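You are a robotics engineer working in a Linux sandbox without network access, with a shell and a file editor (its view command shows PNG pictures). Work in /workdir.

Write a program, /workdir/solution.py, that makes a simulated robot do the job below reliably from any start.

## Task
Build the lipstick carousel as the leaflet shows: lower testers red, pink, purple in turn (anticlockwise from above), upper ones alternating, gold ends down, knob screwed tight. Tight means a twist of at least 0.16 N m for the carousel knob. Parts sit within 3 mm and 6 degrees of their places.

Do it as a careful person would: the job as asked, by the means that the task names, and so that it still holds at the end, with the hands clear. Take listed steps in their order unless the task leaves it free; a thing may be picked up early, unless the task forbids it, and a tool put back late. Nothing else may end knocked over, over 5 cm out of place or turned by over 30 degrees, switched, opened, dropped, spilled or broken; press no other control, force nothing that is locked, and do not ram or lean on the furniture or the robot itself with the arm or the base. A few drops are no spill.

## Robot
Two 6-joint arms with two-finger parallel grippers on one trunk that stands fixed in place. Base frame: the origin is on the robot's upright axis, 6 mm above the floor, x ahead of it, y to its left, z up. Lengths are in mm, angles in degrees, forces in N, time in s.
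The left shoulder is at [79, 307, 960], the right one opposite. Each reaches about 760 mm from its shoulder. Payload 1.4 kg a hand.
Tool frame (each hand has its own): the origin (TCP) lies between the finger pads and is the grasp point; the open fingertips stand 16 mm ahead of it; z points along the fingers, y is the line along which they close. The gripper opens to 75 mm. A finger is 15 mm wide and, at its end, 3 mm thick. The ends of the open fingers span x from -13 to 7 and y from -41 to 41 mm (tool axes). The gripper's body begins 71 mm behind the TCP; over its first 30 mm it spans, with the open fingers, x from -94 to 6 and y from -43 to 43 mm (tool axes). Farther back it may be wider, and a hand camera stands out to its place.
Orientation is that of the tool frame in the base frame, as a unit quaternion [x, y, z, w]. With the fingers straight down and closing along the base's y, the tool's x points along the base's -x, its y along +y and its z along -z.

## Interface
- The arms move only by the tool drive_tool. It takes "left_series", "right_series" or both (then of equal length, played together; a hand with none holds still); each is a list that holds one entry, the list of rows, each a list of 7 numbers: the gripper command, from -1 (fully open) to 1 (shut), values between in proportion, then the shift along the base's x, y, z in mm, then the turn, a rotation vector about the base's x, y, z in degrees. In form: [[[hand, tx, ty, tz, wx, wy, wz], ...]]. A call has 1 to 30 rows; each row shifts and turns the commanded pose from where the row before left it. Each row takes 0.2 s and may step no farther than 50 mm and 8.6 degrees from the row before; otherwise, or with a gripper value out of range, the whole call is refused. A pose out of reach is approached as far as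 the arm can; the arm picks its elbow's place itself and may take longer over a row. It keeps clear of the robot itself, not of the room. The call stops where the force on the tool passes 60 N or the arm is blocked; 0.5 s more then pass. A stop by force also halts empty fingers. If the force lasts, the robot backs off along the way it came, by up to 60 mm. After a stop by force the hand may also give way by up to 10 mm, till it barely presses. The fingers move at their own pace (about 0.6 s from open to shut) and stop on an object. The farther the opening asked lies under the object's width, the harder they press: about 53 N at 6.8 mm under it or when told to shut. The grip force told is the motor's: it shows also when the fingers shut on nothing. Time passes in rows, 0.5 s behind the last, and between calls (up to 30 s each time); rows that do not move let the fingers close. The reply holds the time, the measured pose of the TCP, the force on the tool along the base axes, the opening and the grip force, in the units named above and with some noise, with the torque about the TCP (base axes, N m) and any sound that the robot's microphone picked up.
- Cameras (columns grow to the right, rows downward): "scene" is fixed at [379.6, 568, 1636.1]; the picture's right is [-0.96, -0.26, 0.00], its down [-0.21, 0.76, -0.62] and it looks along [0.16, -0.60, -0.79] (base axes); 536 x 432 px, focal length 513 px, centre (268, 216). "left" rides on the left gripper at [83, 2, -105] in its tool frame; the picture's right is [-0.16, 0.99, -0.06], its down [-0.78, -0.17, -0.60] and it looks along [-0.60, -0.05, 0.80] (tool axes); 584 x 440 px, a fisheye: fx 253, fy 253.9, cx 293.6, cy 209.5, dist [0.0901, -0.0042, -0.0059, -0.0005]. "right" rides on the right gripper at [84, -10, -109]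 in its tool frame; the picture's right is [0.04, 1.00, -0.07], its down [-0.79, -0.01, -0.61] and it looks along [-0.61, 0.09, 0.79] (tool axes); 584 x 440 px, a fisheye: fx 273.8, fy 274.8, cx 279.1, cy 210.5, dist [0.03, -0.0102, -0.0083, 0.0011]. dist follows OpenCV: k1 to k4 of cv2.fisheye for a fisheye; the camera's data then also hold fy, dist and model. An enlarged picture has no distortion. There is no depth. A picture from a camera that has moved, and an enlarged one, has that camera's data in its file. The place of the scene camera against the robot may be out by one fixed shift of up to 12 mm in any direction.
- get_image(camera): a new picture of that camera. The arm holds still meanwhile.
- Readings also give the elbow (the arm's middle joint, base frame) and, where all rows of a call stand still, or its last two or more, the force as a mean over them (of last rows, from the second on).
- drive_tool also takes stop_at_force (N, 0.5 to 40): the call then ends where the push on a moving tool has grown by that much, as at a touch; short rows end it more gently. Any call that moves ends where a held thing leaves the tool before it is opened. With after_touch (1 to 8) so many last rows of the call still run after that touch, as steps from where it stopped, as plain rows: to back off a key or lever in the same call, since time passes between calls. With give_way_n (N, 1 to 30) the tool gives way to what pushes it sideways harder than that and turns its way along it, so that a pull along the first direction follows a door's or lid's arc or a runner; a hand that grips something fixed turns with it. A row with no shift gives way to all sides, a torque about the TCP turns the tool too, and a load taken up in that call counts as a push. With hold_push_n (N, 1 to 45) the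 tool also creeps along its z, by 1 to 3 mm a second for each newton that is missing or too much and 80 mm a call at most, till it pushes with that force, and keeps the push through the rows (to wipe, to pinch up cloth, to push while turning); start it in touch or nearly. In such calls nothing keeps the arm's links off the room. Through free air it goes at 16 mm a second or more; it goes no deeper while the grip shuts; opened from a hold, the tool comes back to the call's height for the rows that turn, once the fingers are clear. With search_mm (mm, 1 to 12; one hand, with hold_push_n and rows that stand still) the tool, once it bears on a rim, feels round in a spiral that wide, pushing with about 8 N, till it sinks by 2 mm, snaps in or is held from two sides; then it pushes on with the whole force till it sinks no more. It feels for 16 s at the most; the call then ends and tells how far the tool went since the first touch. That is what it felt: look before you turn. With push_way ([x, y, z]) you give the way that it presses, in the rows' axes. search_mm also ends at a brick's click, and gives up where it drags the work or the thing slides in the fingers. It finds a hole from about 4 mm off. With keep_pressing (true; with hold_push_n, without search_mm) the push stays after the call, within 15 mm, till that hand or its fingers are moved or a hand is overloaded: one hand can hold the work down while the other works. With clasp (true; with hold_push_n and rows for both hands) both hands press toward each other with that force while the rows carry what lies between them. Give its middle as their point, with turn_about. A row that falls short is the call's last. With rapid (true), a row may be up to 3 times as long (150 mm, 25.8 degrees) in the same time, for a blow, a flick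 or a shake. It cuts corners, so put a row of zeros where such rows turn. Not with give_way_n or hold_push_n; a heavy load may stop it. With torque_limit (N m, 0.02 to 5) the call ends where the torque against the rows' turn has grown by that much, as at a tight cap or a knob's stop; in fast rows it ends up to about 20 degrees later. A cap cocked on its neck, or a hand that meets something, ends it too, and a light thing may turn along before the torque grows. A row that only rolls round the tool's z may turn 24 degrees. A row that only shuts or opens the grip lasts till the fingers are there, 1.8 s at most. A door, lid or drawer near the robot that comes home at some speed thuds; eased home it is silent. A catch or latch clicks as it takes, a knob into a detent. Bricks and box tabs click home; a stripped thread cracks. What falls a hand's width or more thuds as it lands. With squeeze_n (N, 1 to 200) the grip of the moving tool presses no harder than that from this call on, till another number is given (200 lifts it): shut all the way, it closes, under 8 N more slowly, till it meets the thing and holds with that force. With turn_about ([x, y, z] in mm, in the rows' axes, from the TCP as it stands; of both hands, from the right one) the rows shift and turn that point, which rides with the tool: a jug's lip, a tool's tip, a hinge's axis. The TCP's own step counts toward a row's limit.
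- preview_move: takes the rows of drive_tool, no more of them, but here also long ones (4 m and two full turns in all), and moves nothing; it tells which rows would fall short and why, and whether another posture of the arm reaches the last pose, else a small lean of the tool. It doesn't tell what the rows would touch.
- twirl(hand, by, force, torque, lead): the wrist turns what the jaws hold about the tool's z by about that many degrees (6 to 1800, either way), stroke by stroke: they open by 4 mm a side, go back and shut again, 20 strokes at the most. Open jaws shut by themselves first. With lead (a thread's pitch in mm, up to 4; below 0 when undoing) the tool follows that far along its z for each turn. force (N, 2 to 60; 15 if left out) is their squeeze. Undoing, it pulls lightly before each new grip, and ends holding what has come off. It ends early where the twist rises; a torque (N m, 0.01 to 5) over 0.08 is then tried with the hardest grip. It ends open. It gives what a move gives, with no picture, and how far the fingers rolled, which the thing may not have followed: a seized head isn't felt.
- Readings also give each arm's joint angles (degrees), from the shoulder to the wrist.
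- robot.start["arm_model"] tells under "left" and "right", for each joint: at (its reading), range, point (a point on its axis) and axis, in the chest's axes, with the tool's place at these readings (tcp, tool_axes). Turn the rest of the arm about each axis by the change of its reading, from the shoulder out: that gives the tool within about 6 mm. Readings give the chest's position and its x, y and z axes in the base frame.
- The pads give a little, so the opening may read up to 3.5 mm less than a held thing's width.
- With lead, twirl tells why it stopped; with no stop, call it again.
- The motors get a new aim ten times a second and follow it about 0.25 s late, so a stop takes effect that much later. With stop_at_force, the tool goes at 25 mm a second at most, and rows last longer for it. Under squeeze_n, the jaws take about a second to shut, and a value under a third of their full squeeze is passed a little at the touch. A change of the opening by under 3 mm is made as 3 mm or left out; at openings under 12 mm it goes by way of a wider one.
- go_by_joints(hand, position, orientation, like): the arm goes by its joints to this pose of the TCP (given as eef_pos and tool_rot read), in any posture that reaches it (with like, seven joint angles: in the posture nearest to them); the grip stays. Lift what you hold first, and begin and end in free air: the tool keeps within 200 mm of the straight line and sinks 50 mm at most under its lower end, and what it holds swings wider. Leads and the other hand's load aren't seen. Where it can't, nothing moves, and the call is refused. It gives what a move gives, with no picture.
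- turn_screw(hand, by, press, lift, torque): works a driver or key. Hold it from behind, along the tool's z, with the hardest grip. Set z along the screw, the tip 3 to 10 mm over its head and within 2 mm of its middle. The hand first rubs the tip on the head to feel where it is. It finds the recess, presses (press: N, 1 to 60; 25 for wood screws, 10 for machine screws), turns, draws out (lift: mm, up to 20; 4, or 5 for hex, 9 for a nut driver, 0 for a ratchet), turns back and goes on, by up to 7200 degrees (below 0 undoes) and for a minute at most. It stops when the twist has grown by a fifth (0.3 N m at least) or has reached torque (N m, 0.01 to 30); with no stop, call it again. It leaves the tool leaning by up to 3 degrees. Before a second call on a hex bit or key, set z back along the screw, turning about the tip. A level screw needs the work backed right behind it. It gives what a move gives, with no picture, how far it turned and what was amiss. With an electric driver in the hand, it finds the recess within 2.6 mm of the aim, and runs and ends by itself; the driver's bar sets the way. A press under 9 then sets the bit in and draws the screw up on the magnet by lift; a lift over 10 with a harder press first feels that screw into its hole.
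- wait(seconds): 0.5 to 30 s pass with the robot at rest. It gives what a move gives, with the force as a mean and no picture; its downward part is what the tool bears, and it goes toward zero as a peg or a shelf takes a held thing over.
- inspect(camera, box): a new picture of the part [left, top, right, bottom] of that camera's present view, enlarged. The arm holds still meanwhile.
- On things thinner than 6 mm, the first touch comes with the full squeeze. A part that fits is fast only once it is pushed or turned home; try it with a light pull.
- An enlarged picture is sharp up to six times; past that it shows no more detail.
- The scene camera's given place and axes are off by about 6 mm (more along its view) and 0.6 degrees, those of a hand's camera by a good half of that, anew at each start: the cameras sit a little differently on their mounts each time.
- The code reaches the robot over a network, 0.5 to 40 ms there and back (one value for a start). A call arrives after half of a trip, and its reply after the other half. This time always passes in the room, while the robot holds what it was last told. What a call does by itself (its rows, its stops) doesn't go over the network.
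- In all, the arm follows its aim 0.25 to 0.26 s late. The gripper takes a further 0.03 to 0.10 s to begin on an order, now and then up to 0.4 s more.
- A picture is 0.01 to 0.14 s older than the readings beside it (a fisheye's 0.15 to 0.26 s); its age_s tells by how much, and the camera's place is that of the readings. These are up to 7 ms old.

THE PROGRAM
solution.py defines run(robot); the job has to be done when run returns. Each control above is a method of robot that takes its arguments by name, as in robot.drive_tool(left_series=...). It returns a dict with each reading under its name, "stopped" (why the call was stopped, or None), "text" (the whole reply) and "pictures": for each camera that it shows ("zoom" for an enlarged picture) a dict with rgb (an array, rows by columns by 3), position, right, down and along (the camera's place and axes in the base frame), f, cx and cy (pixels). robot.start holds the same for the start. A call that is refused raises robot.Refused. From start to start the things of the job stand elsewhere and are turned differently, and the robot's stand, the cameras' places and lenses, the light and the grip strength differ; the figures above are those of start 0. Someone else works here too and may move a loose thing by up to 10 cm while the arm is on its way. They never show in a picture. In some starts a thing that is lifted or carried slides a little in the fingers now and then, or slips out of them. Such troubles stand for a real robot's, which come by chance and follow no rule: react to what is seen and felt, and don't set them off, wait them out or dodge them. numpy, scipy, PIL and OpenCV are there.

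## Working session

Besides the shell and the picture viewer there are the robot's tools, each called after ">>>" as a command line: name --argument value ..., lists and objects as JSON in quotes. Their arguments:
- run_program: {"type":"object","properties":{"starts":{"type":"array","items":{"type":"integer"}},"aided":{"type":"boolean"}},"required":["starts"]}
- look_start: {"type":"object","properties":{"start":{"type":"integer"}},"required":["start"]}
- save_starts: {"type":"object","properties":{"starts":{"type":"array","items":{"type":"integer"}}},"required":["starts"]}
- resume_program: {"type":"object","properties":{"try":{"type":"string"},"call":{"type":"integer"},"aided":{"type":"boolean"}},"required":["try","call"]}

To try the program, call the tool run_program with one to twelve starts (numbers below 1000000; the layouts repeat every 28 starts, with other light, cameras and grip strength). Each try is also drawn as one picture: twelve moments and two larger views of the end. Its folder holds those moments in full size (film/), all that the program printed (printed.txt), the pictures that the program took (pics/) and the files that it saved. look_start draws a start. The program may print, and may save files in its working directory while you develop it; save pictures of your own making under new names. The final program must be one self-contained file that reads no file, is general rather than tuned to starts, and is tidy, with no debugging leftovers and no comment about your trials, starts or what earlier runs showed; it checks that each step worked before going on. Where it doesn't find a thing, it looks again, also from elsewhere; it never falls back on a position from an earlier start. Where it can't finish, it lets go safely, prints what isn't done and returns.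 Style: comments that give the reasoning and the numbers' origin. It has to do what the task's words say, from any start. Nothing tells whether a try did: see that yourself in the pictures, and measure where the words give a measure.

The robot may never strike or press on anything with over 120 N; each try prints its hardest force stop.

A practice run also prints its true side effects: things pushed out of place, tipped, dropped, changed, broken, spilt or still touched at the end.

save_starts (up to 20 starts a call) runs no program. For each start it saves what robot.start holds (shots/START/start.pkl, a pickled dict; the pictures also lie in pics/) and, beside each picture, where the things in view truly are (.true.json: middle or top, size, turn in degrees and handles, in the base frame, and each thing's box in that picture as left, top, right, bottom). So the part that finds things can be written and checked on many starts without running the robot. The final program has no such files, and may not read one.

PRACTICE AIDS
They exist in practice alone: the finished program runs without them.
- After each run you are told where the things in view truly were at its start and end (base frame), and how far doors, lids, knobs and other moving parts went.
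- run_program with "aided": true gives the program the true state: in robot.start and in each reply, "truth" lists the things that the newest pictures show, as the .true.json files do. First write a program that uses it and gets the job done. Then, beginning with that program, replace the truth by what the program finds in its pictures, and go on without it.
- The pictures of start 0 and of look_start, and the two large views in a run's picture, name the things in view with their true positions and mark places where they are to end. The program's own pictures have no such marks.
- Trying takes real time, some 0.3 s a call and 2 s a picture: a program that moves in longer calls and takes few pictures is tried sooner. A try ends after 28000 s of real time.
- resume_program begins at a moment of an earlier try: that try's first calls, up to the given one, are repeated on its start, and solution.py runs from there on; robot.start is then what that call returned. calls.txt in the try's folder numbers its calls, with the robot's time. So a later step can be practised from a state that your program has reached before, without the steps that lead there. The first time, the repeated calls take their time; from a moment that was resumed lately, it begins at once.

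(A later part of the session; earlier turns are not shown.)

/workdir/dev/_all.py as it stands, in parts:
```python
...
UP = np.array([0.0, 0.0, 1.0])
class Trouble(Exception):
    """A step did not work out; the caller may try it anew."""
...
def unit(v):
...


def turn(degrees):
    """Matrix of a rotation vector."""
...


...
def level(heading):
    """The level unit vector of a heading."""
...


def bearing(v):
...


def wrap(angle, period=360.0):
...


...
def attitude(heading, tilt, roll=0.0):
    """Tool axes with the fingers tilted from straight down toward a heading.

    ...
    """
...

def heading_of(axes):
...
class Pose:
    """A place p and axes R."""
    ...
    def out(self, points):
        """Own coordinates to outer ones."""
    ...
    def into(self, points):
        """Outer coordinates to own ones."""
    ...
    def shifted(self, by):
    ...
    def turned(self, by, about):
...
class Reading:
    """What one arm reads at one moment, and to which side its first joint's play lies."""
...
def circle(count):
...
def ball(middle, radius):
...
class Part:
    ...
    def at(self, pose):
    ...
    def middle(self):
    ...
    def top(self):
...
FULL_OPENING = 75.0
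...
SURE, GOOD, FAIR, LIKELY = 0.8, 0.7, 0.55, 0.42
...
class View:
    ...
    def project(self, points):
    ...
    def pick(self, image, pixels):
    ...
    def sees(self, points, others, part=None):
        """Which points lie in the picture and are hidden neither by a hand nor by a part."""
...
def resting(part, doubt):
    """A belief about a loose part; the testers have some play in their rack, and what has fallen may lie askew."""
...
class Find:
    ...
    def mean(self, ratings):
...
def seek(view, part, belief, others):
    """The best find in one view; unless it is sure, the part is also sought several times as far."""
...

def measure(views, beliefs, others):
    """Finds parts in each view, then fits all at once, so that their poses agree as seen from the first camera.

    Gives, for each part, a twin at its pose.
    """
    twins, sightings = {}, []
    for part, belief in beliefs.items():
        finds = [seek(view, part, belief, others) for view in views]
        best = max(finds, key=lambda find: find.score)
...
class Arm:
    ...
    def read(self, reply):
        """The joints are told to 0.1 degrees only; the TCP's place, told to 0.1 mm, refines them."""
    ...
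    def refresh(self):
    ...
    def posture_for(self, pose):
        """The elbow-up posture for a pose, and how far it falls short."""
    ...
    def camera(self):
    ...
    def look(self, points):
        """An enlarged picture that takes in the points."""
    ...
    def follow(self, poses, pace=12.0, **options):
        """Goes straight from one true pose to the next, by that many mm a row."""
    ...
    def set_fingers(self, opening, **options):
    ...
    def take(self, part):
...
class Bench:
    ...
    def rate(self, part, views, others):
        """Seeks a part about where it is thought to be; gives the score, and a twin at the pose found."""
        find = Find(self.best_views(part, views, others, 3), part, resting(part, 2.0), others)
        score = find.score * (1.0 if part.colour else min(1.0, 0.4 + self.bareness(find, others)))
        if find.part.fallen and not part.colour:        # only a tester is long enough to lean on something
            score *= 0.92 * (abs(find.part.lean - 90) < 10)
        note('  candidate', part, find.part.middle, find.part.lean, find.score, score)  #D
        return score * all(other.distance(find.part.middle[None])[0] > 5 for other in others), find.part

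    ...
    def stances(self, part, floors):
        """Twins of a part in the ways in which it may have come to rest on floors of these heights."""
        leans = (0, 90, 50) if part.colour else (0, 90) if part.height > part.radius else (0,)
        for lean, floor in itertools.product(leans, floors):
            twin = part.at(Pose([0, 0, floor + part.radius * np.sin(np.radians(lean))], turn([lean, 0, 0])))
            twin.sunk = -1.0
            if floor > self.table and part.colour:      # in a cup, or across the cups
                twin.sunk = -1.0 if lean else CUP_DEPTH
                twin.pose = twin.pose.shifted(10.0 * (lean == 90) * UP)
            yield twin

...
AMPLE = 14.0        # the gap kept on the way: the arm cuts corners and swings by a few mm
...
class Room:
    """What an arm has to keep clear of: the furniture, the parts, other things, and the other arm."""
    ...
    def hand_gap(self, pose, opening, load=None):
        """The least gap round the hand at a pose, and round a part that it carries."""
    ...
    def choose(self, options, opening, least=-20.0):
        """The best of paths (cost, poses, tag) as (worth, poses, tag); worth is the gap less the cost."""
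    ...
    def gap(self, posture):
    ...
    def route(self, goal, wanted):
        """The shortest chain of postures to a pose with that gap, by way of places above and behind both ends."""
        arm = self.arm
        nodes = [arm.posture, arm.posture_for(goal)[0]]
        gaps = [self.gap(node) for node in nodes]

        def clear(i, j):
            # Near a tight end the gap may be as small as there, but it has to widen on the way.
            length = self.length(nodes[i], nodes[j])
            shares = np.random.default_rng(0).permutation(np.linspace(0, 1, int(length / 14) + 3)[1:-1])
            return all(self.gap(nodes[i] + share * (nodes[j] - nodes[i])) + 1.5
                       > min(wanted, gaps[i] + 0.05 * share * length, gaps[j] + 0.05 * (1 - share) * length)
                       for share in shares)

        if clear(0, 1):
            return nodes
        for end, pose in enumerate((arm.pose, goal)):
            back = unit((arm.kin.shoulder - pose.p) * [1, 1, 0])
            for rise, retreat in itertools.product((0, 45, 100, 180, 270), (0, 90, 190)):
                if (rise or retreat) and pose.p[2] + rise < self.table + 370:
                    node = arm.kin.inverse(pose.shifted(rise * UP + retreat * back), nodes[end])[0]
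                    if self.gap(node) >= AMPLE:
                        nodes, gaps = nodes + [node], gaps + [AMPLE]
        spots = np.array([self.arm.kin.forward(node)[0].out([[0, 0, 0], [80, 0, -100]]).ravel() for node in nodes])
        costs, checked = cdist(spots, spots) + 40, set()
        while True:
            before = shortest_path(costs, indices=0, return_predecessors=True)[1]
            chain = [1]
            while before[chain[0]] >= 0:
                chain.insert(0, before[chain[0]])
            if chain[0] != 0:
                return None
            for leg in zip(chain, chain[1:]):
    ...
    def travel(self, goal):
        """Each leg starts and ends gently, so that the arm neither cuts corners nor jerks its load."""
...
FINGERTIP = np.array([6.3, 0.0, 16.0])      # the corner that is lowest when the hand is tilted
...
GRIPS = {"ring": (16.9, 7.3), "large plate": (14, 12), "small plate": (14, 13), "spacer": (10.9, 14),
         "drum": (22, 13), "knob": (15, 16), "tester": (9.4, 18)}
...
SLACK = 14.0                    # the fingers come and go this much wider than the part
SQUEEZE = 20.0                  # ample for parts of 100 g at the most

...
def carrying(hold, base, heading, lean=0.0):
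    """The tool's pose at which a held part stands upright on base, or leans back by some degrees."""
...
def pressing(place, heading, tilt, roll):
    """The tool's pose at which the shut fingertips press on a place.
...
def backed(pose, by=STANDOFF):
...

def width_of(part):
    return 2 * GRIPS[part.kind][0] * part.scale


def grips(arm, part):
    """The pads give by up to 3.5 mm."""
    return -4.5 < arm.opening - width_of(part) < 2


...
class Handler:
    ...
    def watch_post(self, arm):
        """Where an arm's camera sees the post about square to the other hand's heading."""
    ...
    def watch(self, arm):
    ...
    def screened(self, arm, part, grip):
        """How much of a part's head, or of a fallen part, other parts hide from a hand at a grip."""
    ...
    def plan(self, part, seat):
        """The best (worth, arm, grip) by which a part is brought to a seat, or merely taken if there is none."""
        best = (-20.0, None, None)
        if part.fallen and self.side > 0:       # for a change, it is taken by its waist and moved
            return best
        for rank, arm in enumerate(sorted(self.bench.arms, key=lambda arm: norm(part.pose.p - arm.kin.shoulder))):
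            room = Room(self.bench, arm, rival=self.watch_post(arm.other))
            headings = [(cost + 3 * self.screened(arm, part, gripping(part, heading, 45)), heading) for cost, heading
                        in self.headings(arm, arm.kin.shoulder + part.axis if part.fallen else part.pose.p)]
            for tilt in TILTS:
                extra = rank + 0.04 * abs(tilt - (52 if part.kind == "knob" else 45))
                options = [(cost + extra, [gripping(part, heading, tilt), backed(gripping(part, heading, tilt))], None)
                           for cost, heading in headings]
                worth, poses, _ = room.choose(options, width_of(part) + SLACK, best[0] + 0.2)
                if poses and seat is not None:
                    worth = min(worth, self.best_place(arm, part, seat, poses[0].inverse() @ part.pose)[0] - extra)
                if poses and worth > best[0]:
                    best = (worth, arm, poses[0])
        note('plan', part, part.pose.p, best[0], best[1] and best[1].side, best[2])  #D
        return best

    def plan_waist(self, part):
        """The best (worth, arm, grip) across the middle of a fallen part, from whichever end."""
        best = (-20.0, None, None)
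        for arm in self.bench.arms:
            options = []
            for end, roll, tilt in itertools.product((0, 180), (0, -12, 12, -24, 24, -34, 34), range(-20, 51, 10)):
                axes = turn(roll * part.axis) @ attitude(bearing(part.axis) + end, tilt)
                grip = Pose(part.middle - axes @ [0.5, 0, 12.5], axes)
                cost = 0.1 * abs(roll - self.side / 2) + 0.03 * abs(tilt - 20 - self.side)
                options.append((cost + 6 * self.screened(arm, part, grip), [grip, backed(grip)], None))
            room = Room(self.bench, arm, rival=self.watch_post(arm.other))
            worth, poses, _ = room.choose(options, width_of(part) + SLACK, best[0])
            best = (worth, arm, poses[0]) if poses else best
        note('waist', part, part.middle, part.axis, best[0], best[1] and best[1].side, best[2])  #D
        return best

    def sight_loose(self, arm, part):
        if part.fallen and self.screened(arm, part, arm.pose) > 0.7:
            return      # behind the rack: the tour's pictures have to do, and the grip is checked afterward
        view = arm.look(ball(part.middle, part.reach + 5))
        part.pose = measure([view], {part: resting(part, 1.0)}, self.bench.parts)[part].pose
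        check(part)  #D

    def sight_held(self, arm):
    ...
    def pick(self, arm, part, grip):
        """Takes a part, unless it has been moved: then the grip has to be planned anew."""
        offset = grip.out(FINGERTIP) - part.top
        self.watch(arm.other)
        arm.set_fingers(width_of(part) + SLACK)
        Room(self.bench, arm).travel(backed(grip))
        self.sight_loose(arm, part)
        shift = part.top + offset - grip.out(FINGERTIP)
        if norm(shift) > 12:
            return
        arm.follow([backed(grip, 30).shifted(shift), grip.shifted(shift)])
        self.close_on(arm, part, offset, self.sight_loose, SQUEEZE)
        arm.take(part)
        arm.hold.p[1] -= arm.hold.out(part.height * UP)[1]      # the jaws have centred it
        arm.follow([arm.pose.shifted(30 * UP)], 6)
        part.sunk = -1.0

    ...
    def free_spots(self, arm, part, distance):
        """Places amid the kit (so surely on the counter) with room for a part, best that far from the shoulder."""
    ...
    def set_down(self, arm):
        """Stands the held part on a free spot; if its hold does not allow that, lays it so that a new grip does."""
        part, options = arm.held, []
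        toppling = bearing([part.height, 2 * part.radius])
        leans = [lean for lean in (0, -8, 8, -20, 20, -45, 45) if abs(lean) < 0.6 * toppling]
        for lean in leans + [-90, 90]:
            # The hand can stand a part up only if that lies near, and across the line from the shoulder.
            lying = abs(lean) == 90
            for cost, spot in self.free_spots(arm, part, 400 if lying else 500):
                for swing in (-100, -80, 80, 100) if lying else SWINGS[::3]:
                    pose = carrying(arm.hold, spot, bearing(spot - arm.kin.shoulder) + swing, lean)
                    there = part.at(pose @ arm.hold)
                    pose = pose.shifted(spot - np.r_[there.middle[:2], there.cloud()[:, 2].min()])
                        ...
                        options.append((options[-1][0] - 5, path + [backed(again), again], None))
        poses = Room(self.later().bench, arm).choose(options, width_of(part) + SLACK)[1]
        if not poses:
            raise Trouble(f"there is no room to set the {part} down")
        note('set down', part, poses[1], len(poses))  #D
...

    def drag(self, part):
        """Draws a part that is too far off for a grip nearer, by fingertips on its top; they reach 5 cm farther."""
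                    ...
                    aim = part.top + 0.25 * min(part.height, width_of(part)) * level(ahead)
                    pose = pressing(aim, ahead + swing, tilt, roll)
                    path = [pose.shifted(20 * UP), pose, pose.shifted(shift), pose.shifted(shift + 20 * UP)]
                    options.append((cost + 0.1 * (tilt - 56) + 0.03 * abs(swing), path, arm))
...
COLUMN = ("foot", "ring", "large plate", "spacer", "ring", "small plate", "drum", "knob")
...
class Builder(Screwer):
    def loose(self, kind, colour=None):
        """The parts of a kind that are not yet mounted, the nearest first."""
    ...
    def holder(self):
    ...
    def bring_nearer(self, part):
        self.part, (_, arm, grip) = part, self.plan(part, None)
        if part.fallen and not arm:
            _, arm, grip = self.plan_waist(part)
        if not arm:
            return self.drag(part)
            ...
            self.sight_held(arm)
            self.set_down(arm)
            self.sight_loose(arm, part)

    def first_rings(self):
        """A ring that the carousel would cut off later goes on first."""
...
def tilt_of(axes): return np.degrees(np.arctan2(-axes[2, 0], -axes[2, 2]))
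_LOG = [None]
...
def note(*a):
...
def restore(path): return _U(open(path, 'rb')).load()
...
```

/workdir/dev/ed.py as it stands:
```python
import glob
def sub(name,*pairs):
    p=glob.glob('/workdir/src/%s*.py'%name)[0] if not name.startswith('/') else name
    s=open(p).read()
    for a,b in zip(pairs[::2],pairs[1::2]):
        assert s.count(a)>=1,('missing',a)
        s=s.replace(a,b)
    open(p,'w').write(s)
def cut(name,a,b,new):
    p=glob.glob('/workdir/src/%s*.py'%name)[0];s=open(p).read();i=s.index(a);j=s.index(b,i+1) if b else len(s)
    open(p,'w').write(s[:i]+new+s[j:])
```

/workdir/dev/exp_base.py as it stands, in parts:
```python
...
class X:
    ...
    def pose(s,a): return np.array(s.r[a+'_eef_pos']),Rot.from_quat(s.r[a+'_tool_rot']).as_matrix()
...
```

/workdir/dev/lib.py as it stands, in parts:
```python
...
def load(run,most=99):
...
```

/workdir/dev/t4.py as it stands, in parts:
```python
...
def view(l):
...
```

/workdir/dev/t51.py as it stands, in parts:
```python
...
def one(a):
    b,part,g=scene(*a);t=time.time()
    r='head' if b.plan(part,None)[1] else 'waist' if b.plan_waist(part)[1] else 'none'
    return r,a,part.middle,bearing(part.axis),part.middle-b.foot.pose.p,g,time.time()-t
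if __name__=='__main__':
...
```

View /workdir/dev/b.png

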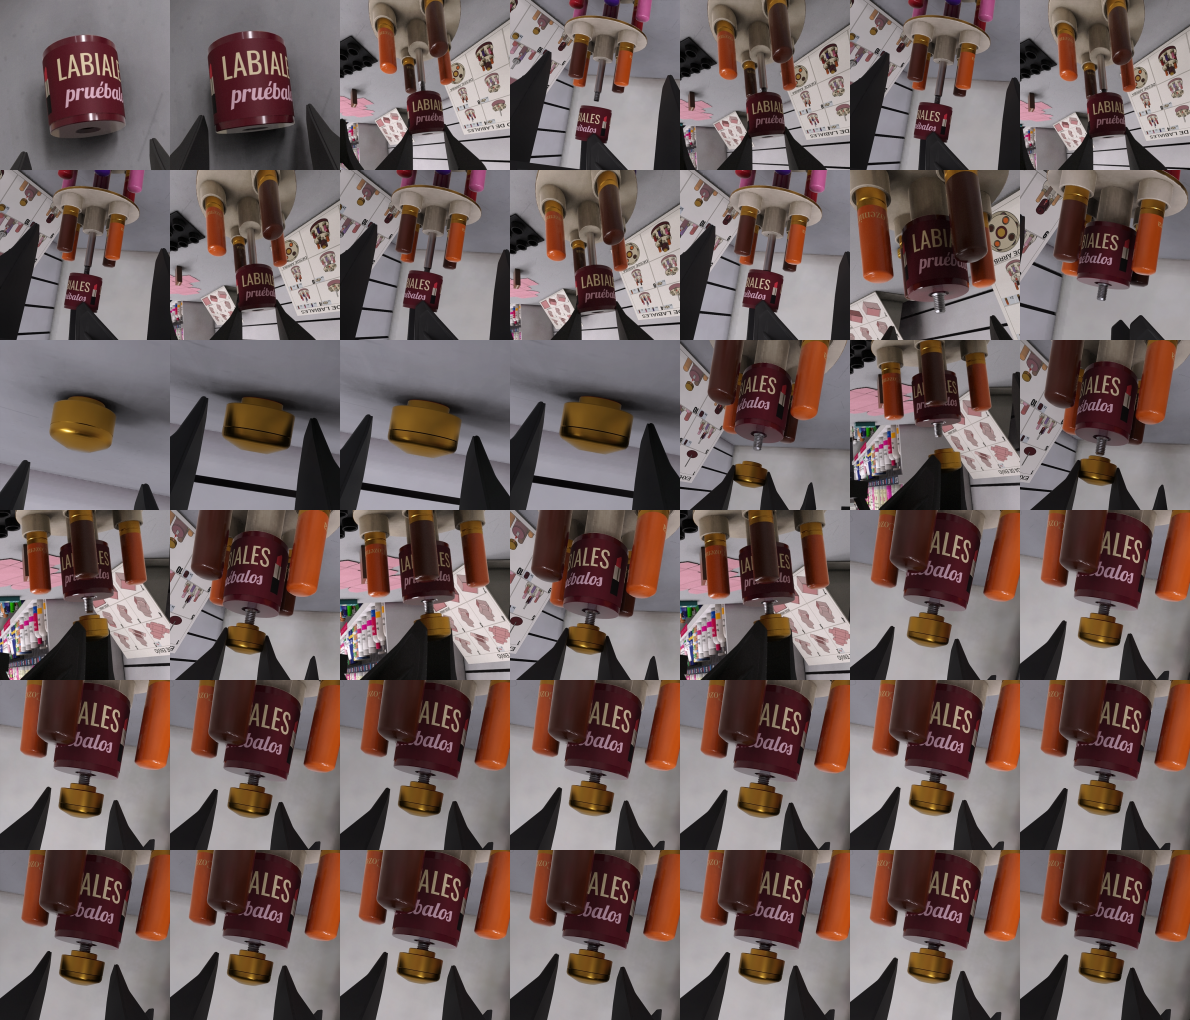

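View /workdir/dev/a.png

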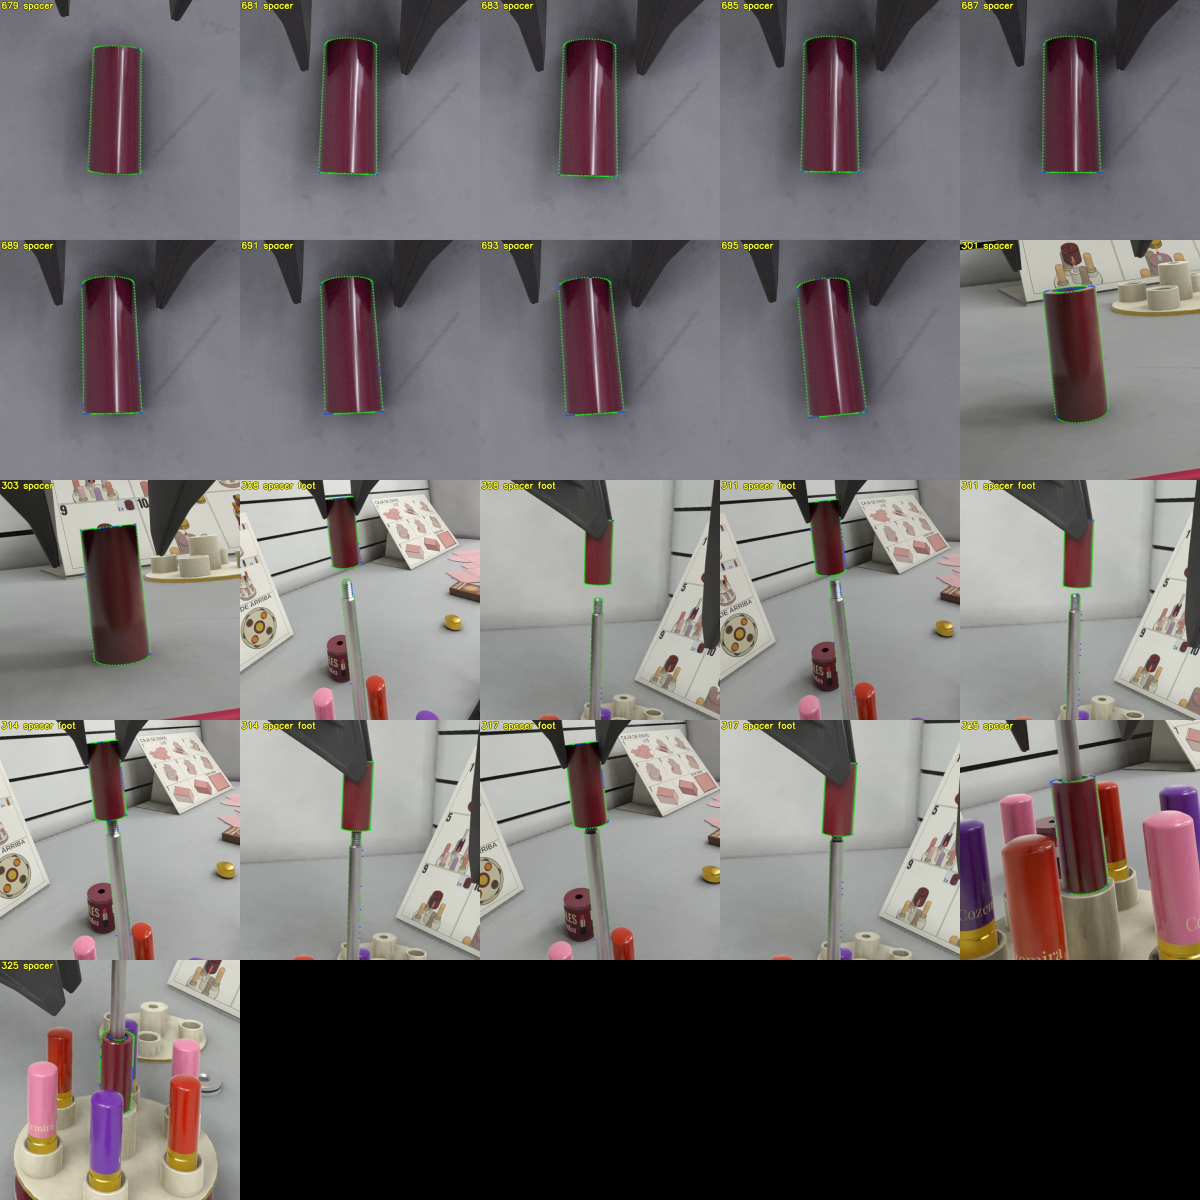

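```bash
cd /workdir && sed -n 1,125p src/30_vision.py; sed -n 345,364p src/30_vision.py; grep -n -A22 "^def load" dev/lib.py | tail -16; cat dev/replay.py | head -30
```

```text
# --------------------------------------------------------------------------
# Seeing: pictures, outline matching and the adjustment of poses
# --------------------------------------------------------------------------

# Hue, its tolerance, and the ranges of saturation and of brightness (the counter has 1)
# of each paint, as read off pictures balanced on the grey counter.
PAINTS = {"maroon": (338, 18, (0.35, 1.1), (0.1, 1.1)), "cream": (45, 30, (0.07, 0.4), (0.45, 2.5)),
          "gold": (40, 11, (0.5, 1.1), (0.2, 2.5)), "red": (351, 9, (0.65, 1.1), (0.5, 2.5)),
          "pink": (320, 14, (0.3, 0.68), (0.7, 2.5)), "purple": (264, 22, (0.4, 1.1), (0.3, 2.5)),
          "orange": (19, 9, (0.55, 1.1), (0.7, 2.5)), "brown": (8, 18, (0.3, 0.8), (0.12, 0.7)),
          "steel": (0, 400, (-0.1, 0.16), (0.15, 3.0)), "black": (0, 400, (-0.1, 0.45), (-0.1, 0.55))}
# The caps' usual hue, saturation and logarithm of brightness, and how much these vary with the light.
CAP_SHADES = {"red": (-4, 0.74, -0.3), "pink": (-26, 0.51, -0.1), "purple": (-95, 0.62, -0.4),
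              "orange": (18, 0.78, -0.05), "brown": (12, 0.53, -1.05)}
SHADE_SPREAD = (5.0, 0.08, 0.25)
CAP_COLOURS = tuple(CAP_SHADES)

# What is left of a camera's pose error after calibration; the play of the first joint is most of it.
VIEW_SPREAD = np.array([0.8, 0.8, 0.5, 0.08, 0.08, 0.1])
# Scores of a find: a well matched outline passes the first in a close picture and the second
# in a wide one; chance matches stay under the last.
SURE, GOOD, FAIR, LIKELY = 0.8, 0.7, 0.55, 0.42


def suits(shades, paint):
    """How well shades (hue, saturation, brightness) suit a paint, from 0 to 1."""
    hue, width, (s0, s1), (v0, v1) = PAINTS[paint]
    h, s, v = (np.float32(shades[..., k]) for k in range(3))
    return (np.clip(2 - np.abs(wrap(h - hue)) / width, 0, 1) * np.clip(1 + np.minimum(s - s0, s1 - s) / 0.06, 0, 1)
            * np.clip(1 + np.minimum(v - v0, v1 - v) / 0.15, 0, 1))


class View:
    """An enlarged (pinhole) picture and the pose of its camera.  Its maps are kept short, as a tour has 18 of them."""

    def __init__(self, picture, pose, gains, hands=()):
        self.rgb, self.f = picture["rgb"], picture["f"]
        self.centre = np.array([picture["cx"], picture["cy"]]) - 0.5     # pixel middles count from 0
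        self.size = np.array(self.rgb.shape[1::-1])
        self.expected = self.pose = pose
        self.gains, self.hands, self.spread = gains, list(hands), VIEW_SPREAD
        self.arm = self.reading = None
        smooth = cv2.GaussianBlur(self.rgb.astype(np.float32), (0, 0), 0.8)
        dx, dy = cv2.Sobel(smooth, -1, 1, 0, scale=0.125), cv2.Sobel(smooth, -1, 0, 1, scale=0.125)
        self.slopes = np.int16(128 * dx), np.int16(128 * dy)
        # Slopes count against the root of the brightness: that evens out the grain, and lets
        # dark parts stand out from the dark fingers.
        self.boost = np.float16(0.5 / np.sqrt(cv2.GaussianBlur(smooth, (0, 0), 2.0) + 4))
        dx, dy = dx * self.boost, dy * self.boost
        xx, yy, xy = (cv2.GaussianBlur(cv2.transform(a * b, np.ones((1, 3))), (0, 0), 1.0)
                      for a, b in ((dx, dx), (dy, dy), (dx, dy)))
        self.grain = float(np.sqrt(np.percentile((xx + yy)[::4, ::4], 30)))
        # The direction of the edge at each pixel, as a doubled angle: clutter averages to zero in it.
        strength = xx + yy + 0.05 ** 2 + (1.5 * self.grain) ** 2
        self.field = np.float16(np.dstack([xx - yy, 2 * xy]) / strength[..., None])
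        self._shades = None

    def project(self, points):
        local = self.pose.into(points)
        return self.centre + self.f * local[..., :2] / np.maximum(local[..., 2:], 1e-3)

    def rays(self, pixels):
        flat = (np.asarray(pixels, float) - self.centre) / self.f
        return unit(np.concatenate([flat, np.ones_like(flat[..., :1])], axis=-1)) @ self.pose.R.T

    def on_level(self, pixels, z):
        rays = self.rays(pixels)
        return self.pose.p + rays * ((z - self.pose.p[2]) / np.minimum(rays[..., 2:], -1e-3))

    def covers(self, pixels, border=4):
        return np.all((pixels > border) & (pixels < self.size - 1 - border), axis=-1)

    def pick(self, image, pixels):
        index = np.clip(np.rint(pixels), 0, self.size - 1).astype(np.int32)
        return np.float32(image[index[..., 1], index[..., 0]])

    def shades(self):
        """Hue, saturation and brightness, all relative to the picture's grey things, and the look of steel."""
        if self._shades is None:
            rgb = cv2.GaussianBlur(self.rgb.astype(np.float32), (0, 0), 0.9) * self.gains.astype(np.float32)
            hsv = cv2.cvtColor(rgb + 1, cv2.COLOR_RGB2HSV)
            sample = hsv[::6, ::6].reshape(-1, 3)
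            grey = sample[(sample[:, 1] < 0.2) & (sample[:, 2] > 60), 2]
            hsv[..., 2] /= np.median(grey) if len(grey) > 100 else 140
            # Steel has the counter's grey, but mirrors light and shade.
            sheen = cv2.GaussianBlur(np.abs(cv2.Laplacian(hsv[..., 2], -1)), (0, 0), 2.5)
            steel = cv2.GaussianBlur(suits(hsv, "steel"), (0, 0), 2) * np.clip(sheen / 0.02 - 0.7, 0, 1)
            self._shades = np.float16(np.dstack([hsv, steel]))
        return self._shades

    def paint(self, name, pixels):
        shades = self.pick(self.shades(), pixels)
        if name == "cap":       # of whatever colour
            return np.max([suits(shades, colour) for colour in CAP_COLOURS], axis=0)
        return shades[..., 3] if name == "steel" else suits(shades, name)

    def sees(self, points, others, part=None):
        """Which points lie in the picture and are hidden neither by a hand nor by a part."""
        seen = self.covers(self.project(points))
        if part is not None:
            seen &= ~part.hides(points, self.pose.p, -0.3)
        sights = unit(points - self.pose.p)
        for thing in [*self.hands, *others]:
            way = thing.middle - self.pose.p
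            near = seen & (way @ way - (sights @ way) ** 2 < (thing.reach + 1) ** 2)
            if thing is not part and near.any():
                seen[near] = ~thing.hides(points[near], self.pose.p, 0.6)
        return seen


class Sighting:
    """The outline points of a part that a view should show, and where it does show them."""

    def __init__(self, view, part, others=()):
        self.view, self.part = view, part
        self.others = [other for other in others if other is not part]
        self.trace()

    def trace(self):
        view, part = self.view, self.part
        self.pixel = max(view.pose.into(part.middle)[2], 60.0) / view.f
        points, tangents, normals = part.shape.outline(part.pose.into(view.pose.p) / part.scale, self.pixel)
        seen = view.sees(part.pose.out(part.scale * points + 0.3 * normals), self.others, part)
        seen &= (points[:, 2] > part.sunk) | (part.sunk < 0)
        self.points, self.tangents = points[seen], tangents[seen]
    @property
    def score(self):
        return (max(self.edges, 0) ** 2 * self.fit * (0.1 + 0.9 * self.paints)) ** 0.25


def seek(view, part, belief, others):
    """The best find in one view; unless it is sure, the part is also sought several times as far."""
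    best, pose = Find([view], part, belief, others), belief.pose
    spins = np.arange(0, 360 / len(part.shape.cups), 10) if len(part.shape.cups) else [0]
    trials = list(itertools.product((2.5, 5.0), sorted(wrap(np.array(spins), 10 * len(spins)), key=abs), [0]))
    for times, spin, rise in trials + [(2.5, 0, rise) for rise in (-3, 3, -6, 6)]:      # a stretched arm errs in height
        if best.score < (GOOD if spin or rise else SURE):
            start = pose.turned(spin * pose.R[:, 2], pose.p).shifted(rise * UP)
            rough = Find([view], part, belief.about(start, times), others).part.pose
            find = Find([view], part, belief.about(rough), others)
            if find.score > best.score + (0.08 if rise else 0.02):
                best = find
    return best


35-    return L[0],L[1:]
36-def survey_views(run,n=None):
37-    "rebuild the views of a recorded run"
38-    st,L=load(run,1 if n==18 else 99)
39-    class R: start=st
40-    rb=R();B=Bench(rb);V=[]
41-    for name,k,r in L:
42-        if name=='inspect':
43-            if k['camera']=='scene': continue
44-            rb.inspect=lambda **k:r;a=getattr(B,k['camera']);V.append(a.look(a.camera.out([[0,0,1]])))
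45-            if len(V)==n:break
46-        elif name!='get_image':
47-            for a in B.arms:a.read(r)
48-    return st,B,V
49-KN={'carousel foot':'foot','thrust ring':'ring','large carousel plate':'large plate','small carousel plate':'small plate','spacer tube':'spacer','sign drum':'drum','carousel knob':'knob'}
50-def tname(t): return KN.get(t['name'],t['name'].replace('lipstick ',''))
"""replay.py RUN : runs the run's own solution on its record, saves each measure() call as plain data"""
import os,sys,pickle,tempfile,numpy as np
os.environ['OPENBLAS_NUM_THREADS']='1'
run=sys.argv[1];d='/workdir/runs/'+run
f=open(d+'/rec.pkl','rb');st=pickle.load(f)
class End(BaseException):pass
class R:
    start=st;n=0
    class Refused(Exception):pass
    def __getattr__(s,name):
        def call(**k):
            try:nm,kk,r=pickle.load(f)
            except Exception: raise End
            assert nm==name,(nm,name,R.n);R.n+=1;return r
        return call
G={'__name__':'sol'};exec(compile(open(d+'/solution.py').read(),'sol','exec'),G);G['_LOG'][0]=False
out=[];m=G['measure'];pp=lambda p:(p.p.copy(),p.R.copy())
pt=lambda p:dict(kind=p.kind,colour=p.colour,pose=pp(p.pose),sunk=p.sunk,scale=p.scale)
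def measure(views,beliefs,others,*a,**k):
    e=dict(n=R.n,parts=[pt(p) for p in others],beliefs={others.index(p):(pp(b.pose),b.steps) for p,b in beliefs.items()},
      views=[dict(pic=dict(rgb=v.rgb,f=v.f,cx=v.centre[0]+.5,cy=v.centre[1]+.5),pose=pp(v.expected),gains=v.gains.copy(),spread=v.spread,side=v.arm.side,
         hands=[(pp(a.seen_mount),pp(a.pose),a.opening) for a in(v.arm,v.arm.other)]) for v in views])
    t=m(views,beliefs,others,*a,**k);e['twins']={others.index(p):pp(q.pose) for p,q in t.items()};e['vposes']=[pp(v.pose) for v in views];out.append(e);return t
G['measure']=measure
os.chdir(tempfile.mkdtemp());R.truth=None;R.last=st;G['REC']=R()
try:G['_run'](G['REC'])
except (End,Exception) as e:print('ended',repr(e))
pickle.dump((st.get('truth'),out),open('/tmp/m_%s.pkl'%run,'wb'));print(len(out))
```

```bash
cd /workdir && cp -r src src_old6 && cd dev && python - <<'E'
from ed import *
sub('20','''    @property
    def axis(self):''','''    def reversed(self):
        """A twin in the same place, end for end."""
        return self.at(self.pose.turned(180 * self.pose.R[:, 0], self.middle))

    @property
    def axis(self):''')
sub('30','''def measure(views, beliefs, others):''','''def lettering(view, drum, others):
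    """How much yellower the drum's upper line of lettering (cream) is than its lower one (pink); 0 if unseen."""
    outward, tints = circle(90), []
    outward = outward[outward @ unit(drum.pose.into(view.pose.p) * [1, 1, 0]) > 0.4]
    for heights in (range(24, 37), range(10, 23)):
        points = drum.pose.out(np.vstack([drum.radius * outward + drum.scale * z * UP for z in heights]))
        rgb = view.pick(view.rgb, view.project(points[view.sees(points, others)])) * view.gains
        if len(rgb) < 100:
            return 0.0
        tints.append((rgb[:, 1] - rgb[:, 2]).mean() / rgb.mean())
    return tints[0] - tints[1]


def is_reversed(view, part, others):
    """Whether a close picture shows a part end for end; a tumbled knob's or drum's ends look alike from afar."""
    def find(twin):
        return seek(view, part, resting(twin, 1.0), others)

    if part.kind == "drum":
        note(' lettering', lettering(view, find(part).part, [other for other in others if other is not part]))  #D
        return lettering(view, find(part).part, [other for other in others if other is not part]) < -0.05
    return part.kind == "knob" and find(part.reversed()).score > max(find(part).score + 0.04, GOOD)


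def measure(views, beliefs, others):''')
E
cat > t54.py <<'E'
from lib import *
import _all,multiprocessing as mp;_all._LOG[0]=False
def one(d):
    st,L=load(d[14:]);out=d[14:]
    for f in sorted(glob.glob(d+'/ck_*.pkl'),key=lambda s:int(s.split('_')[-1][:-4])):
        b=restore(f);n=int(f.split('_')[-1][:-4]);col=[p for p in b.stack if not p.colour];top=col[-1]
        nxt='tester' if len(top.riders)<len(top.shape.cups) else (COLUMN+('x',))[len(col)]
        if nxt not in('drum','knob') or b.holder(): continue
        part=b.loose(nxt)[0];out+='\n   '+nxt
        class R: pass
        for name,k,r in L[n:n+12]:
            if name=='inspect':
                a=getattr(b.bench,k['camera']);a.robot=R;R.inspect=lambda **k:r;v=a.look(a.camera.out([[0,0,1]]))
                F=[seek(v,part,resting(t,1.0),b.bench.parts) for t in(part,part.reversed())]
                out+=' | %.2f %.2f'%(F[0].score,F[1].score)
                if nxt=='drum': out+=' L %.2f %.2f'%tuple(lettering(v,x.part,[o for o in b.bench.parts if o is not part]) for x in F)
                part.pose=F[0].part.pose
            elif name=='drive_tool':
                if 'squeeze_n' in k: break
                for a in b.bench.arms:a.read(r)
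    return out
with mp.Pool() as p: print('\n'.join(p.map(one,sorted(glob.glob('/workdir/runs/03[56]*')))))
E
time timeout 570 python t54.py
```

```text
035_start112
035_start113
   drum | 0.73 0.71 L 0.20 -0.18 | 0.76 0.77 L 0.21 -0.20
   knob | 0.90 0.68 | 0.90 0.69
035_start114
   drum | 0.74 0.75 L 0.23 -0.20 | 0.73 0.73 L 0.23 -0.23
   knob | 0.91 0.71 | 0.87 0.70 | 0.88 0.70
035_start115
   drum | 0.71 0.70 L 0.21 -0.18 | 0.81 0.76 L 0.20 -0.20
   knob | 0.85 0.70 | 0.89 0.69 | 0.89 0.71
035_start116
   drum | 0.76 0.77 L 0.20 -0.19 | 0.79 0.79 L 0.20 -0.20 | 0.79 0.81 L 0.19 -0.19 | 0.79 0.81 L 0.20 -0.20
   knob | 0.89 0.64 | 0.88 0.68 | 0.88 0.70
035_start117
   drum | 0.78 0.79 L 0.24 -0.23 | 0.81 0.79 L 0.23 -0.23 | 0.79 0.79 L 0.24 -0.24 | 0.79 0.78 L 0.23 -0.24 | 0.80 0.81 L 0.24 -0.24
   knob | 0.89 0.73 | 0.92 0.64
035_start118
   drum | 0.73 0.69 L 0.20 -0.19 | 0.82 0.75 L 0.21 -0.21
   knob | 0.89 0.72 | 0.88 0.68 | 0.90 0.65
035_start119
   drum | 0.78 0.73 L 0.22 -0.21 | 0.83 0.78 L 0.21 -0.22
   knob | 0.88 0.67 | 0.87 0.65
036_start112
   drum | 0.80 0.75 L 0.21 -0.20 | 0.84 0.77 L 0.22 -0.21
   knob | 0.89 0.68 | 0.91 0.66
036_start120
   drum | 0.71 0.72 L 0.23 -0.21 | 0.80 0.76 L 0.24 -0.23 | 0.83 0.76 L 0.25 -0.25
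   knob | 0.89 0.70 | 0.91 0.70
036_start121
   drum | 0.76 0.71 L 0.28 -0.26 | 0.77 0.75 L 0.29 -0.28
   knob | 0.90 0.73 | 0.90 0.68
036_start122
   drum | 0.79 0.78 L 0.22 -0.21 | 0.75 0.76 L 0.23 -0.21 | 0.70 0.74 L 0.22 -0.22 | 0.71 0.75 L 0.22 -0.22 | 0.74 0.74 L 0.21 -0.20
   knob | 0.91 0.66 | 0.86 0.70 | 0.87 0.69
036_start123
   drum | 0.65 0.67 L 0.20 -0.19 | 0.77 0.74 L 0.20 -0.20 | 0.77 0.74 L 0.21 -0.21
   knob | 0.89 0.70 | 0.86 0.67
036_start124
   drum | 0.70 0.77 L 0.21 -0.20 | 0.78 0.81 L 0.20 -0.21 | 0.81 0.77 L 0.20 -0.21
   knob | 0.90 0.71 | 0.91 0.63
036_start125
   drum | 0.80 0.79 L 0.24 -0.22 | 0.78 0.71 L 0.24 -0.24 | 0.79 0.75 L 0.24 -0.23
   knob | 0.88 0.73 | 0.92 0.70 | 0.91 0.68
036_start127
   drum | 0.79 0.76 L 0.18 -0.17 | 0.76 0.74 L 0.19 -0.17
   knob | 0.90 0.70 | 0.92 0.67
real	0m21.739s
user	0m36.356s
sys	0m3.035s
```

```bash
cd /workdir/dev && python - <<'E'
from ed import *
cut('30','def lettering(','def measure(','''def lettering(view, drum, others):
    """How much yellower the drum's upper line of lettering (cream) is than its lower one (pink): about 0.2."""
    outward, tints = circle(90), []
    outward = outward[outward @ unit(drum.pose.into(view.pose.p) * [1, 1, 0]) > 0.4]
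    for heights in (range(24, 37), range(10, 23)):
        points = drum.pose.out(np.vstack([drum.radius * outward + drum.scale * z * UP for z in heights]))
        rgb = view.pick(view.rgb, view.project(points[view.sees(points, others)])) * view.gains
        if len(rgb) < 100:
            return 0.0
        tints.append((rgb[:, 1] - rgb[:, 2]).mean() / rgb.mean())
    return tints[0] - tints[1]


def is_reversed(view, part, others):
    """Whether a close picture shows a drum or knob end for end; from afar, their ends look alike."""
    def find(twin):
        return seek(view, part, resting(twin, 1.0), others)

    if part.kind == "drum":
        note(' lettering', lettering(view, find(part).part, [other for other in others if other is not part]))  #D
        return lettering(view, find(part).part, [other for other in others if other is not part]) < -0.07
    if part.kind == "knob": note(' ends', find(part).score, find(part.reversed()).score)  #D
    # The right way round, the knob's outline scores higher by about 0.2.
    return part.kind == "knob" and find(part.reversed()).score > max(find(part).score + 0.07, GOOD)


''')
sub('60','''            score *= 0.92 * (abs(find.part.lean - 90) < 10)''','''            score *= 0.92 * (abs(wrap(find.part.lean, 90)) < 10)''',
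'''        leans = (0, 90, 50) if part.colour else (0, 90) if part.height > part.radius else (0,)
''','''        leans = {"tester": (0, 90, 50), "knob": (0, 90, 180), "spacer": (0, 90), "drum": (0, 90)}.get(part.kind, [0])
''')
sub('70','''        gaps = [self.gap(node) for node in nodes]
''','''        gaps, tolls = [self.gap(node) for node in nodes], [0, 0]
''','''itertools.product((0, 45, 100, 180, 270), (0, 90, 190)):''','''itertools.product((0, 45, 65, 100, 180, 270), (0, 45, 90, 190)):''',
'''                        nodes, gaps = nodes + [node], gaps + [AMPLE]
''','''                        # Farther back is the counter's edge, over which a load should not be swung.
                        nodes, gaps, tolls = nodes + [node], gaps + [AMPLE], tolls + [4 * retreat * bool(arm.held)]
''','''cdist(spots, spots) + 40, set()''','''cdist(spots, spots) + 40 + tolls, set()''')
sub('80','''SQUEEZE = 20.0 ''','''LEAST_SLACK = 8.0               # where there is no more room; they come down up to 3 mm off
SQUEEZE = 20.0 ''',
'''def width_of(part):
    return 2 * GRIPS[part.kind][0] * part.scale
''','''def endwise(part, grip):
    """Whether the pads are at the ends of a fallen part."""
    return part.fallen and abs(part.axis @ grip.R[:, 1]) > 0.8


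def width_of(part, grip=None):
    return part.height if grip and endwise(part, grip) else 2 * GRIPS[part.kind][0] * part.scale
''','''arm.opening - width_of(part) < 2''','''arm.opening - width_of(part, arm.pose) < 2''',
'''        if part.fallen and self.side > 0:       # for a change, it is taken by its waist and moved
''','''        if part.fallen and self.side < 0:       # for a change, it is first moved to a better place
''',
'''        view = arm.look(ball(part.middle, part.reach + 5))
''','''        view = arm.look(ball(part.middle, part.reach + 5))
        if is_reversed(view, part, self.bench.parts):
            part.pose = part.reversed().pose
''',
'''        """Takes a part, unless it has been moved: then the grip has to be planned anew."""
        offset = grip.out(FINGERTIP) - part.top
        self.watch(arm.other)
        arm.set_fingers(width_of(part) + SLACK)
        Room(self.bench, arm).travel(backed(grip))
''','''        """Takes a part, unless it is not as expected: then the grip has to be planned anew."""
        offset, width = grip.out(FINGERTIP) - part.top, width_of(part, grip)
        self.watch(arm.other)
        room, slacks = Room(self.bench, arm), (SLACK, LEAST_SLACK) if part.fallen else (SLACK,)
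        arm.set_fingers(width + max(slacks, key=lambda slack: room.hand_gap(grip, width + slack)))
        room.travel(backed(grip))
''','''        arm.hold.p[1] -= arm.hold.out(part.height * UP)[1]      # the jaws have centred it
''','''        arm.hold.p[1] -= arm.pose.into(part.middle if part.fallen else part.top)[1]     # the jaws have centred it
''','''        arm.set_fingers(width_of(part) + SLACK)
        arm.follow([backed(arm.pose)])
''','''        arm.set_fingers(width_of(part, arm.pose) + SLACK)
        arm.follow([backed(arm.pose)])
''','''                    pose = carrying(arm.hold, spot, bearing(spot - arm.kin.shoulder) + swing, lean)
''','''                    heading = bearing(spot - arm.kin.shoulder) + swing
                    pose = carrying(arm.hold, spot, heading, lean)
                    if lying and endwise(part, arm.pose):
                        pose = arm.pose.turned([0, 0, heading - bearing(part.axis)], spot)
''','''choose(options, width_of(part) + SLACK)[1]
        if not poses:
            raise Trouble(f"there is no room''','''choose(options, width_of(part, arm.pose) + SLACK)[1]
        if not poses:
            raise Trouble(f"there is no room''')
cut('80','    def plan_waist(','    def sight_loose(','''    def stopgaps(self, arm, part, angles, shifts):
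        """Grips (cost, poses, None) on a fallen part, at these angles to its axis and shifts from its middle."""
        options, rolls = [], (0, -12, 12, -24, 24, -34, 34) if 0 in angles else (0, -12, 12)
        for angle, shift, roll, tilt in itertools.product(angles, shifts, rolls, range(-40, 66, 15)):
            heading = bearing(part.axis) + angle
            axes = turn(roll * level(heading)) @ attitude(heading, tilt)
            grip = Pose(part.middle + shift * part.axis - axes @ [0.5, 0, 12.5], axes)
            cost = 0.1 * abs(roll - self.side / 2) + 0.03 * abs(tilt - 20 - self.side) + 0.04 * abs(shift)
            options.append((cost + 6 * self.screened(arm, part, grip), [grip, backed(grip)], None))
        return options

    def plan_stopgap(self, part):
        """The best (worth, arm, grip) by which a fallen part can be moved at all.

        It has often rolled up against something, so the fingers may also come less wide,
        take it near one end, or take it from end to end.
        """
        best, far = (-20.0, None, None), max(part.height / 2 - 12, 0)
        ways = [((0, 180), sorted({-far, 0, far}), width_of(part)), ((90, 270), [0], part.height)]
        for (angles, shifts, width), arm in itertools.product(ways, self.bench.arms):
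            room = Room(self.bench, arm, rival=self.watch_post(arm.other))
            options = self.stopgaps(arm, part, angles, shifts) if width + SLACK < FULL_OPENING else []
            for slack in (SLACK, LEAST_SLACK):
                worth, poses, _ = room.choose(options, width + slack, best[0] + 0.2)
                best = (worth, arm, poses[0]) if poses else best
        note('waist', part, part.middle, part.axis, best[0], best[1] and best[1].side, best[2], best[2] and endwise(part, best[2]))  #D
        return best

''')
sub('90','''        self.part, (_, arm, grip) = part, self.plan(part, None)
        if part.fallen and not arm:
            _, arm, grip = self.plan_waist(part)
''','''        """Moves a part to where it can be gripped well; one that stands on its head is laid on its side."""
        self.part, (_, arm, grip) = part, self.plan(part.reversed() if part.lean > 170 else part, None)
        if part.fallen and not arm:
            _, arm, grip = self.plan_stopgap(part)
''','''            self.set_down(arm)
            self.sight_loose(arm, part)
''','''            self.set_down(arm)
            self.sight_loose(arm, part)
            self.side = 0.0
''')
E
sed -i 's/plan_waist/plan_stopgap/' t51.py; time timeout 570 python t51.py 48 knob tester spacer drum
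```

```text
knob Counter({'waist': 37, 'head': 8, 'none': 3}) time 2.9844632148742676
   035_start116/ck_648.pkl 3 [561. -67. 760.] 34 [ 63. -60.] 0.8
   035_start113/ck_564.pkl 30 [800. -57. 765.] -78 [ 278. -119.] 164.4
   035_start115/ck_540.pkl 32 [ 864. -209.  758.] -113 [ 289. -213.] 239.1
tester Counter({'waist': 34, 'head': 11, 'none': 3}) time 4.308761358261108
   036_start124/ck_513.pkl 13 [ 626. -186.  741.] -144 [ 113. -134.] 0.6
   036_start127/ck_161.pkl 31 [527. -50. 756.] -147 [ 29. -81.] 0.6
   035_start114/ck_94.pkl 34 [722.  19. 756.] -76 [220.  -3.] 63.4
spacer Counter({'waist': 33, 'head': 15}) time 3.741217851638794
drum Counter({'waist': 34, 'head': 10, 'none': 4}) time 3.761552572250366
   035_start117/ck_525.pkl 4 [707. -38. 758.] -6 [133.  50.] 31.4
   035_start117/ck_525.pkl 19 [ 676. -106.  758.] 112 [102. -19.] 0.8
   035_start117/ck_525.pkl 34 [668. -43. 758.] 174 [94. 45.] 0.7
   036_start127/ck_547.pkl 44 [580. -20. 769.] 58 [ 82. -50.] 4.9
real	2m22.598s
user	4m17.467s
sys	0m0.765s
```

```bash
cd /workdir/dev && python - <<'E'
from ed import *
sub('80','''        options, rolls = [], (0, -12, 12, -24, 24, -34, 34) if 0 in angles else (0, -12, 12)
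''','''        options, rolls = [], (0, -12, 12) if 90 in angles else (0, -12, 12, -24, 24, -34, 34)
''','''            options.append((cost + 6 * self.screened(arm, part, grip), [grip, backed(grip)], None))
        return options
''','''            cost += 0.15 * abs(wrap(angle, 90)) + 6 * self.screened(arm, part, grip)
            options.append((cost, [grip, backed(grip)], None))
        return options
''','''        It has often rolled up against something, so the fingers may also come less wide,
        take it near one end, or take it from end to end.
''','''        It may have rolled up against something, so the fingers may also come less wide, and take it
        near one end, from end to end, or a little askew: it lines up as they shut.
''','''width_of(part)), ((90, 270), [0], part.height)]
''','''width_of(part)), ((-15, 15, 165, 195), [0], width_of(part)),
                ((75, 90, 105, 255, 270, 285), [0], part.height)]
''','''                    pose = pressing(aim, ahead + swing, tilt, roll)
''','''                    pose = pressing(part.middle + part.radius * UP if part.fallen else aim, ahead + swing, tilt, roll)
''')
sub('/workdir/dev/t51.py','''    return r,a,part''','''    if r=='none':
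        b.watch=lambda a:1/0
        try: b.drag(part)
        except ZeroDivisionError: r='drag'
        except Trouble: pass
    elif r=='waist':
        _,arm,grip=b.plan_stopgap(part)
        for x,pose in((arm,grip),(arm.other,b.watch_post(arm.other))):
            x.reading=Reading(x.posture_for(pose)[0],0,width_of(part,grip));x.refresh()
        arm.take(part);arm.reading.joints=arm.posture_for(grip.shifted(30*UP))[0];arm.refresh();arm.move=lambda *a,**k:1/0
        try: b.set_down(arm)
        except ZeroDivisionError: r='ends' if endwise(part,grip) else r
        except Trouble as e: r=str(e)
    return r,a,part''')
E
time timeout 575 python t51.py 48 knob drum
```

```text
knob Counter({'waist': 24, 'ends': 10, 'head': 8, 'there is no room to set the knob down': 4, 'none': 2}) time 11.432100057601929
   035_start113/ck_564.pkl 30 [800. -57. 765.] -78 [ 278. -119.] 164.4
   035_start115/ck_540.pkl 32 [ 864. -209.  758.] -113 [ 289. -213.] 239.1
drum Counter({'waist': 16, 'head': 10, 'ends': 9, 'there is no room to set the drum down': 9, 'drag': 3, 'none': 1}) time 11.92954421043396
   035_start117/ck_525.pkl 19 [ 676. -106.  758.] 112 [102. -19.] 0.8
real	3m20.221s
user	6m5.714s
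sys	0m0.412s
```

```bash
cd /workdir/dev && python - <<'E'
from ed import *
sub('/workdir/dev/t51.py',"except Trouble as e: r=str(e)","except Trouble as e: r=str(e);print(a[0][14:],a[2],arm.side,endwise(part,grip),'h%.0f t%.0f'%(heading_of(grip.R),tilt_of(grip.R)),round(bearing(part.axis)),part.middle,len(b.free_spots(arm,part,400)),[s[1][:2] for s in b.free_spots(arm,part,400)[:25:8]],flush=True)")
E
time timeout 575 python t51.py 48 drum
```

```text
036_start120/ck_513.pkl 8 right False h-8 t20 172 [ 547.18 -181.4   793.64] 25 [array([ 460., -140.]), array([ 640., -280.]), array([ 620., -240.]), array([ 480., -140.])]
035_start118/ck_519.pkl 5 right True h-71 t-10 19 [524.59 -48.35 799.54] 25 [array([ 620., -100.]), array([640., -80.]), array([ 620., -140.]), array([ 660., -180.])]
035_start116/ck_619.pkl 18 right False h-19 t35 -19 [ 618.1  -132.25  797.36] 25 [array([ 620., -220.]), array([440., 160.]), array([460., 160.]), array([440., 200.])]
036_start121/ck_636.pkl 24 right False h23 t35 -157 [ 637.59 -236.5   789.25] 25 [array([ 640., -180.]), array([480., -80.]), array([ 600., -220.]), array([520., 120.])]
035_start116/ck_619.pkl 33 right False h6 t20 -174 [ 564.9  -153.24  797.36] 25 [array([ 620., -220.]), array([440., 160.]), array([460., 160.]), array([440., 200.])]
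035_start118/ck_519.pkl 35 right False h35 t35 35 [660.28 -63.3  799.54] 25 [array([ 620., -100.]), array([640., -80.]), array([ 620., -140.]), array([ 660., -180.])]
036_start121/ck_636.pkl 39 right False h29 t35 -151 [ 657.28 -196.16  789.25] 25 [array([ 640., -180.]), array([480., -80.]), array([ 600., -220.]), array([520., 120.])]
036_start124/ck_672.pkl 42 right False h-20 t35 160 [ 632.34 -196.85  783.96] 25 [array([ 640., -220.]), array([ 640., -160.]), array([540., 140.]), array([580., 120.])]
036_start125/ck_644.pkl 43 right False h31 t35 -149 [ 652.7  -119.51  792.66] 25 [array([480., 100.]), array([ 640., -120.]), array([ 660., -160.]), array([520.,  80.])]
drum Counter({'waist': 16, 'head': 10, 'ends': 9, 'there is no room to set the drum down': 9, 'drag': 3, 'none': 1}) time 12.320109605789185
   035_start117/ck_525.pkl 19 [ 676. -106.  758.] 112 [102. -19.] 0.8
real	1m55.548s
user	3m28.608s
sys	0m0.253s
```

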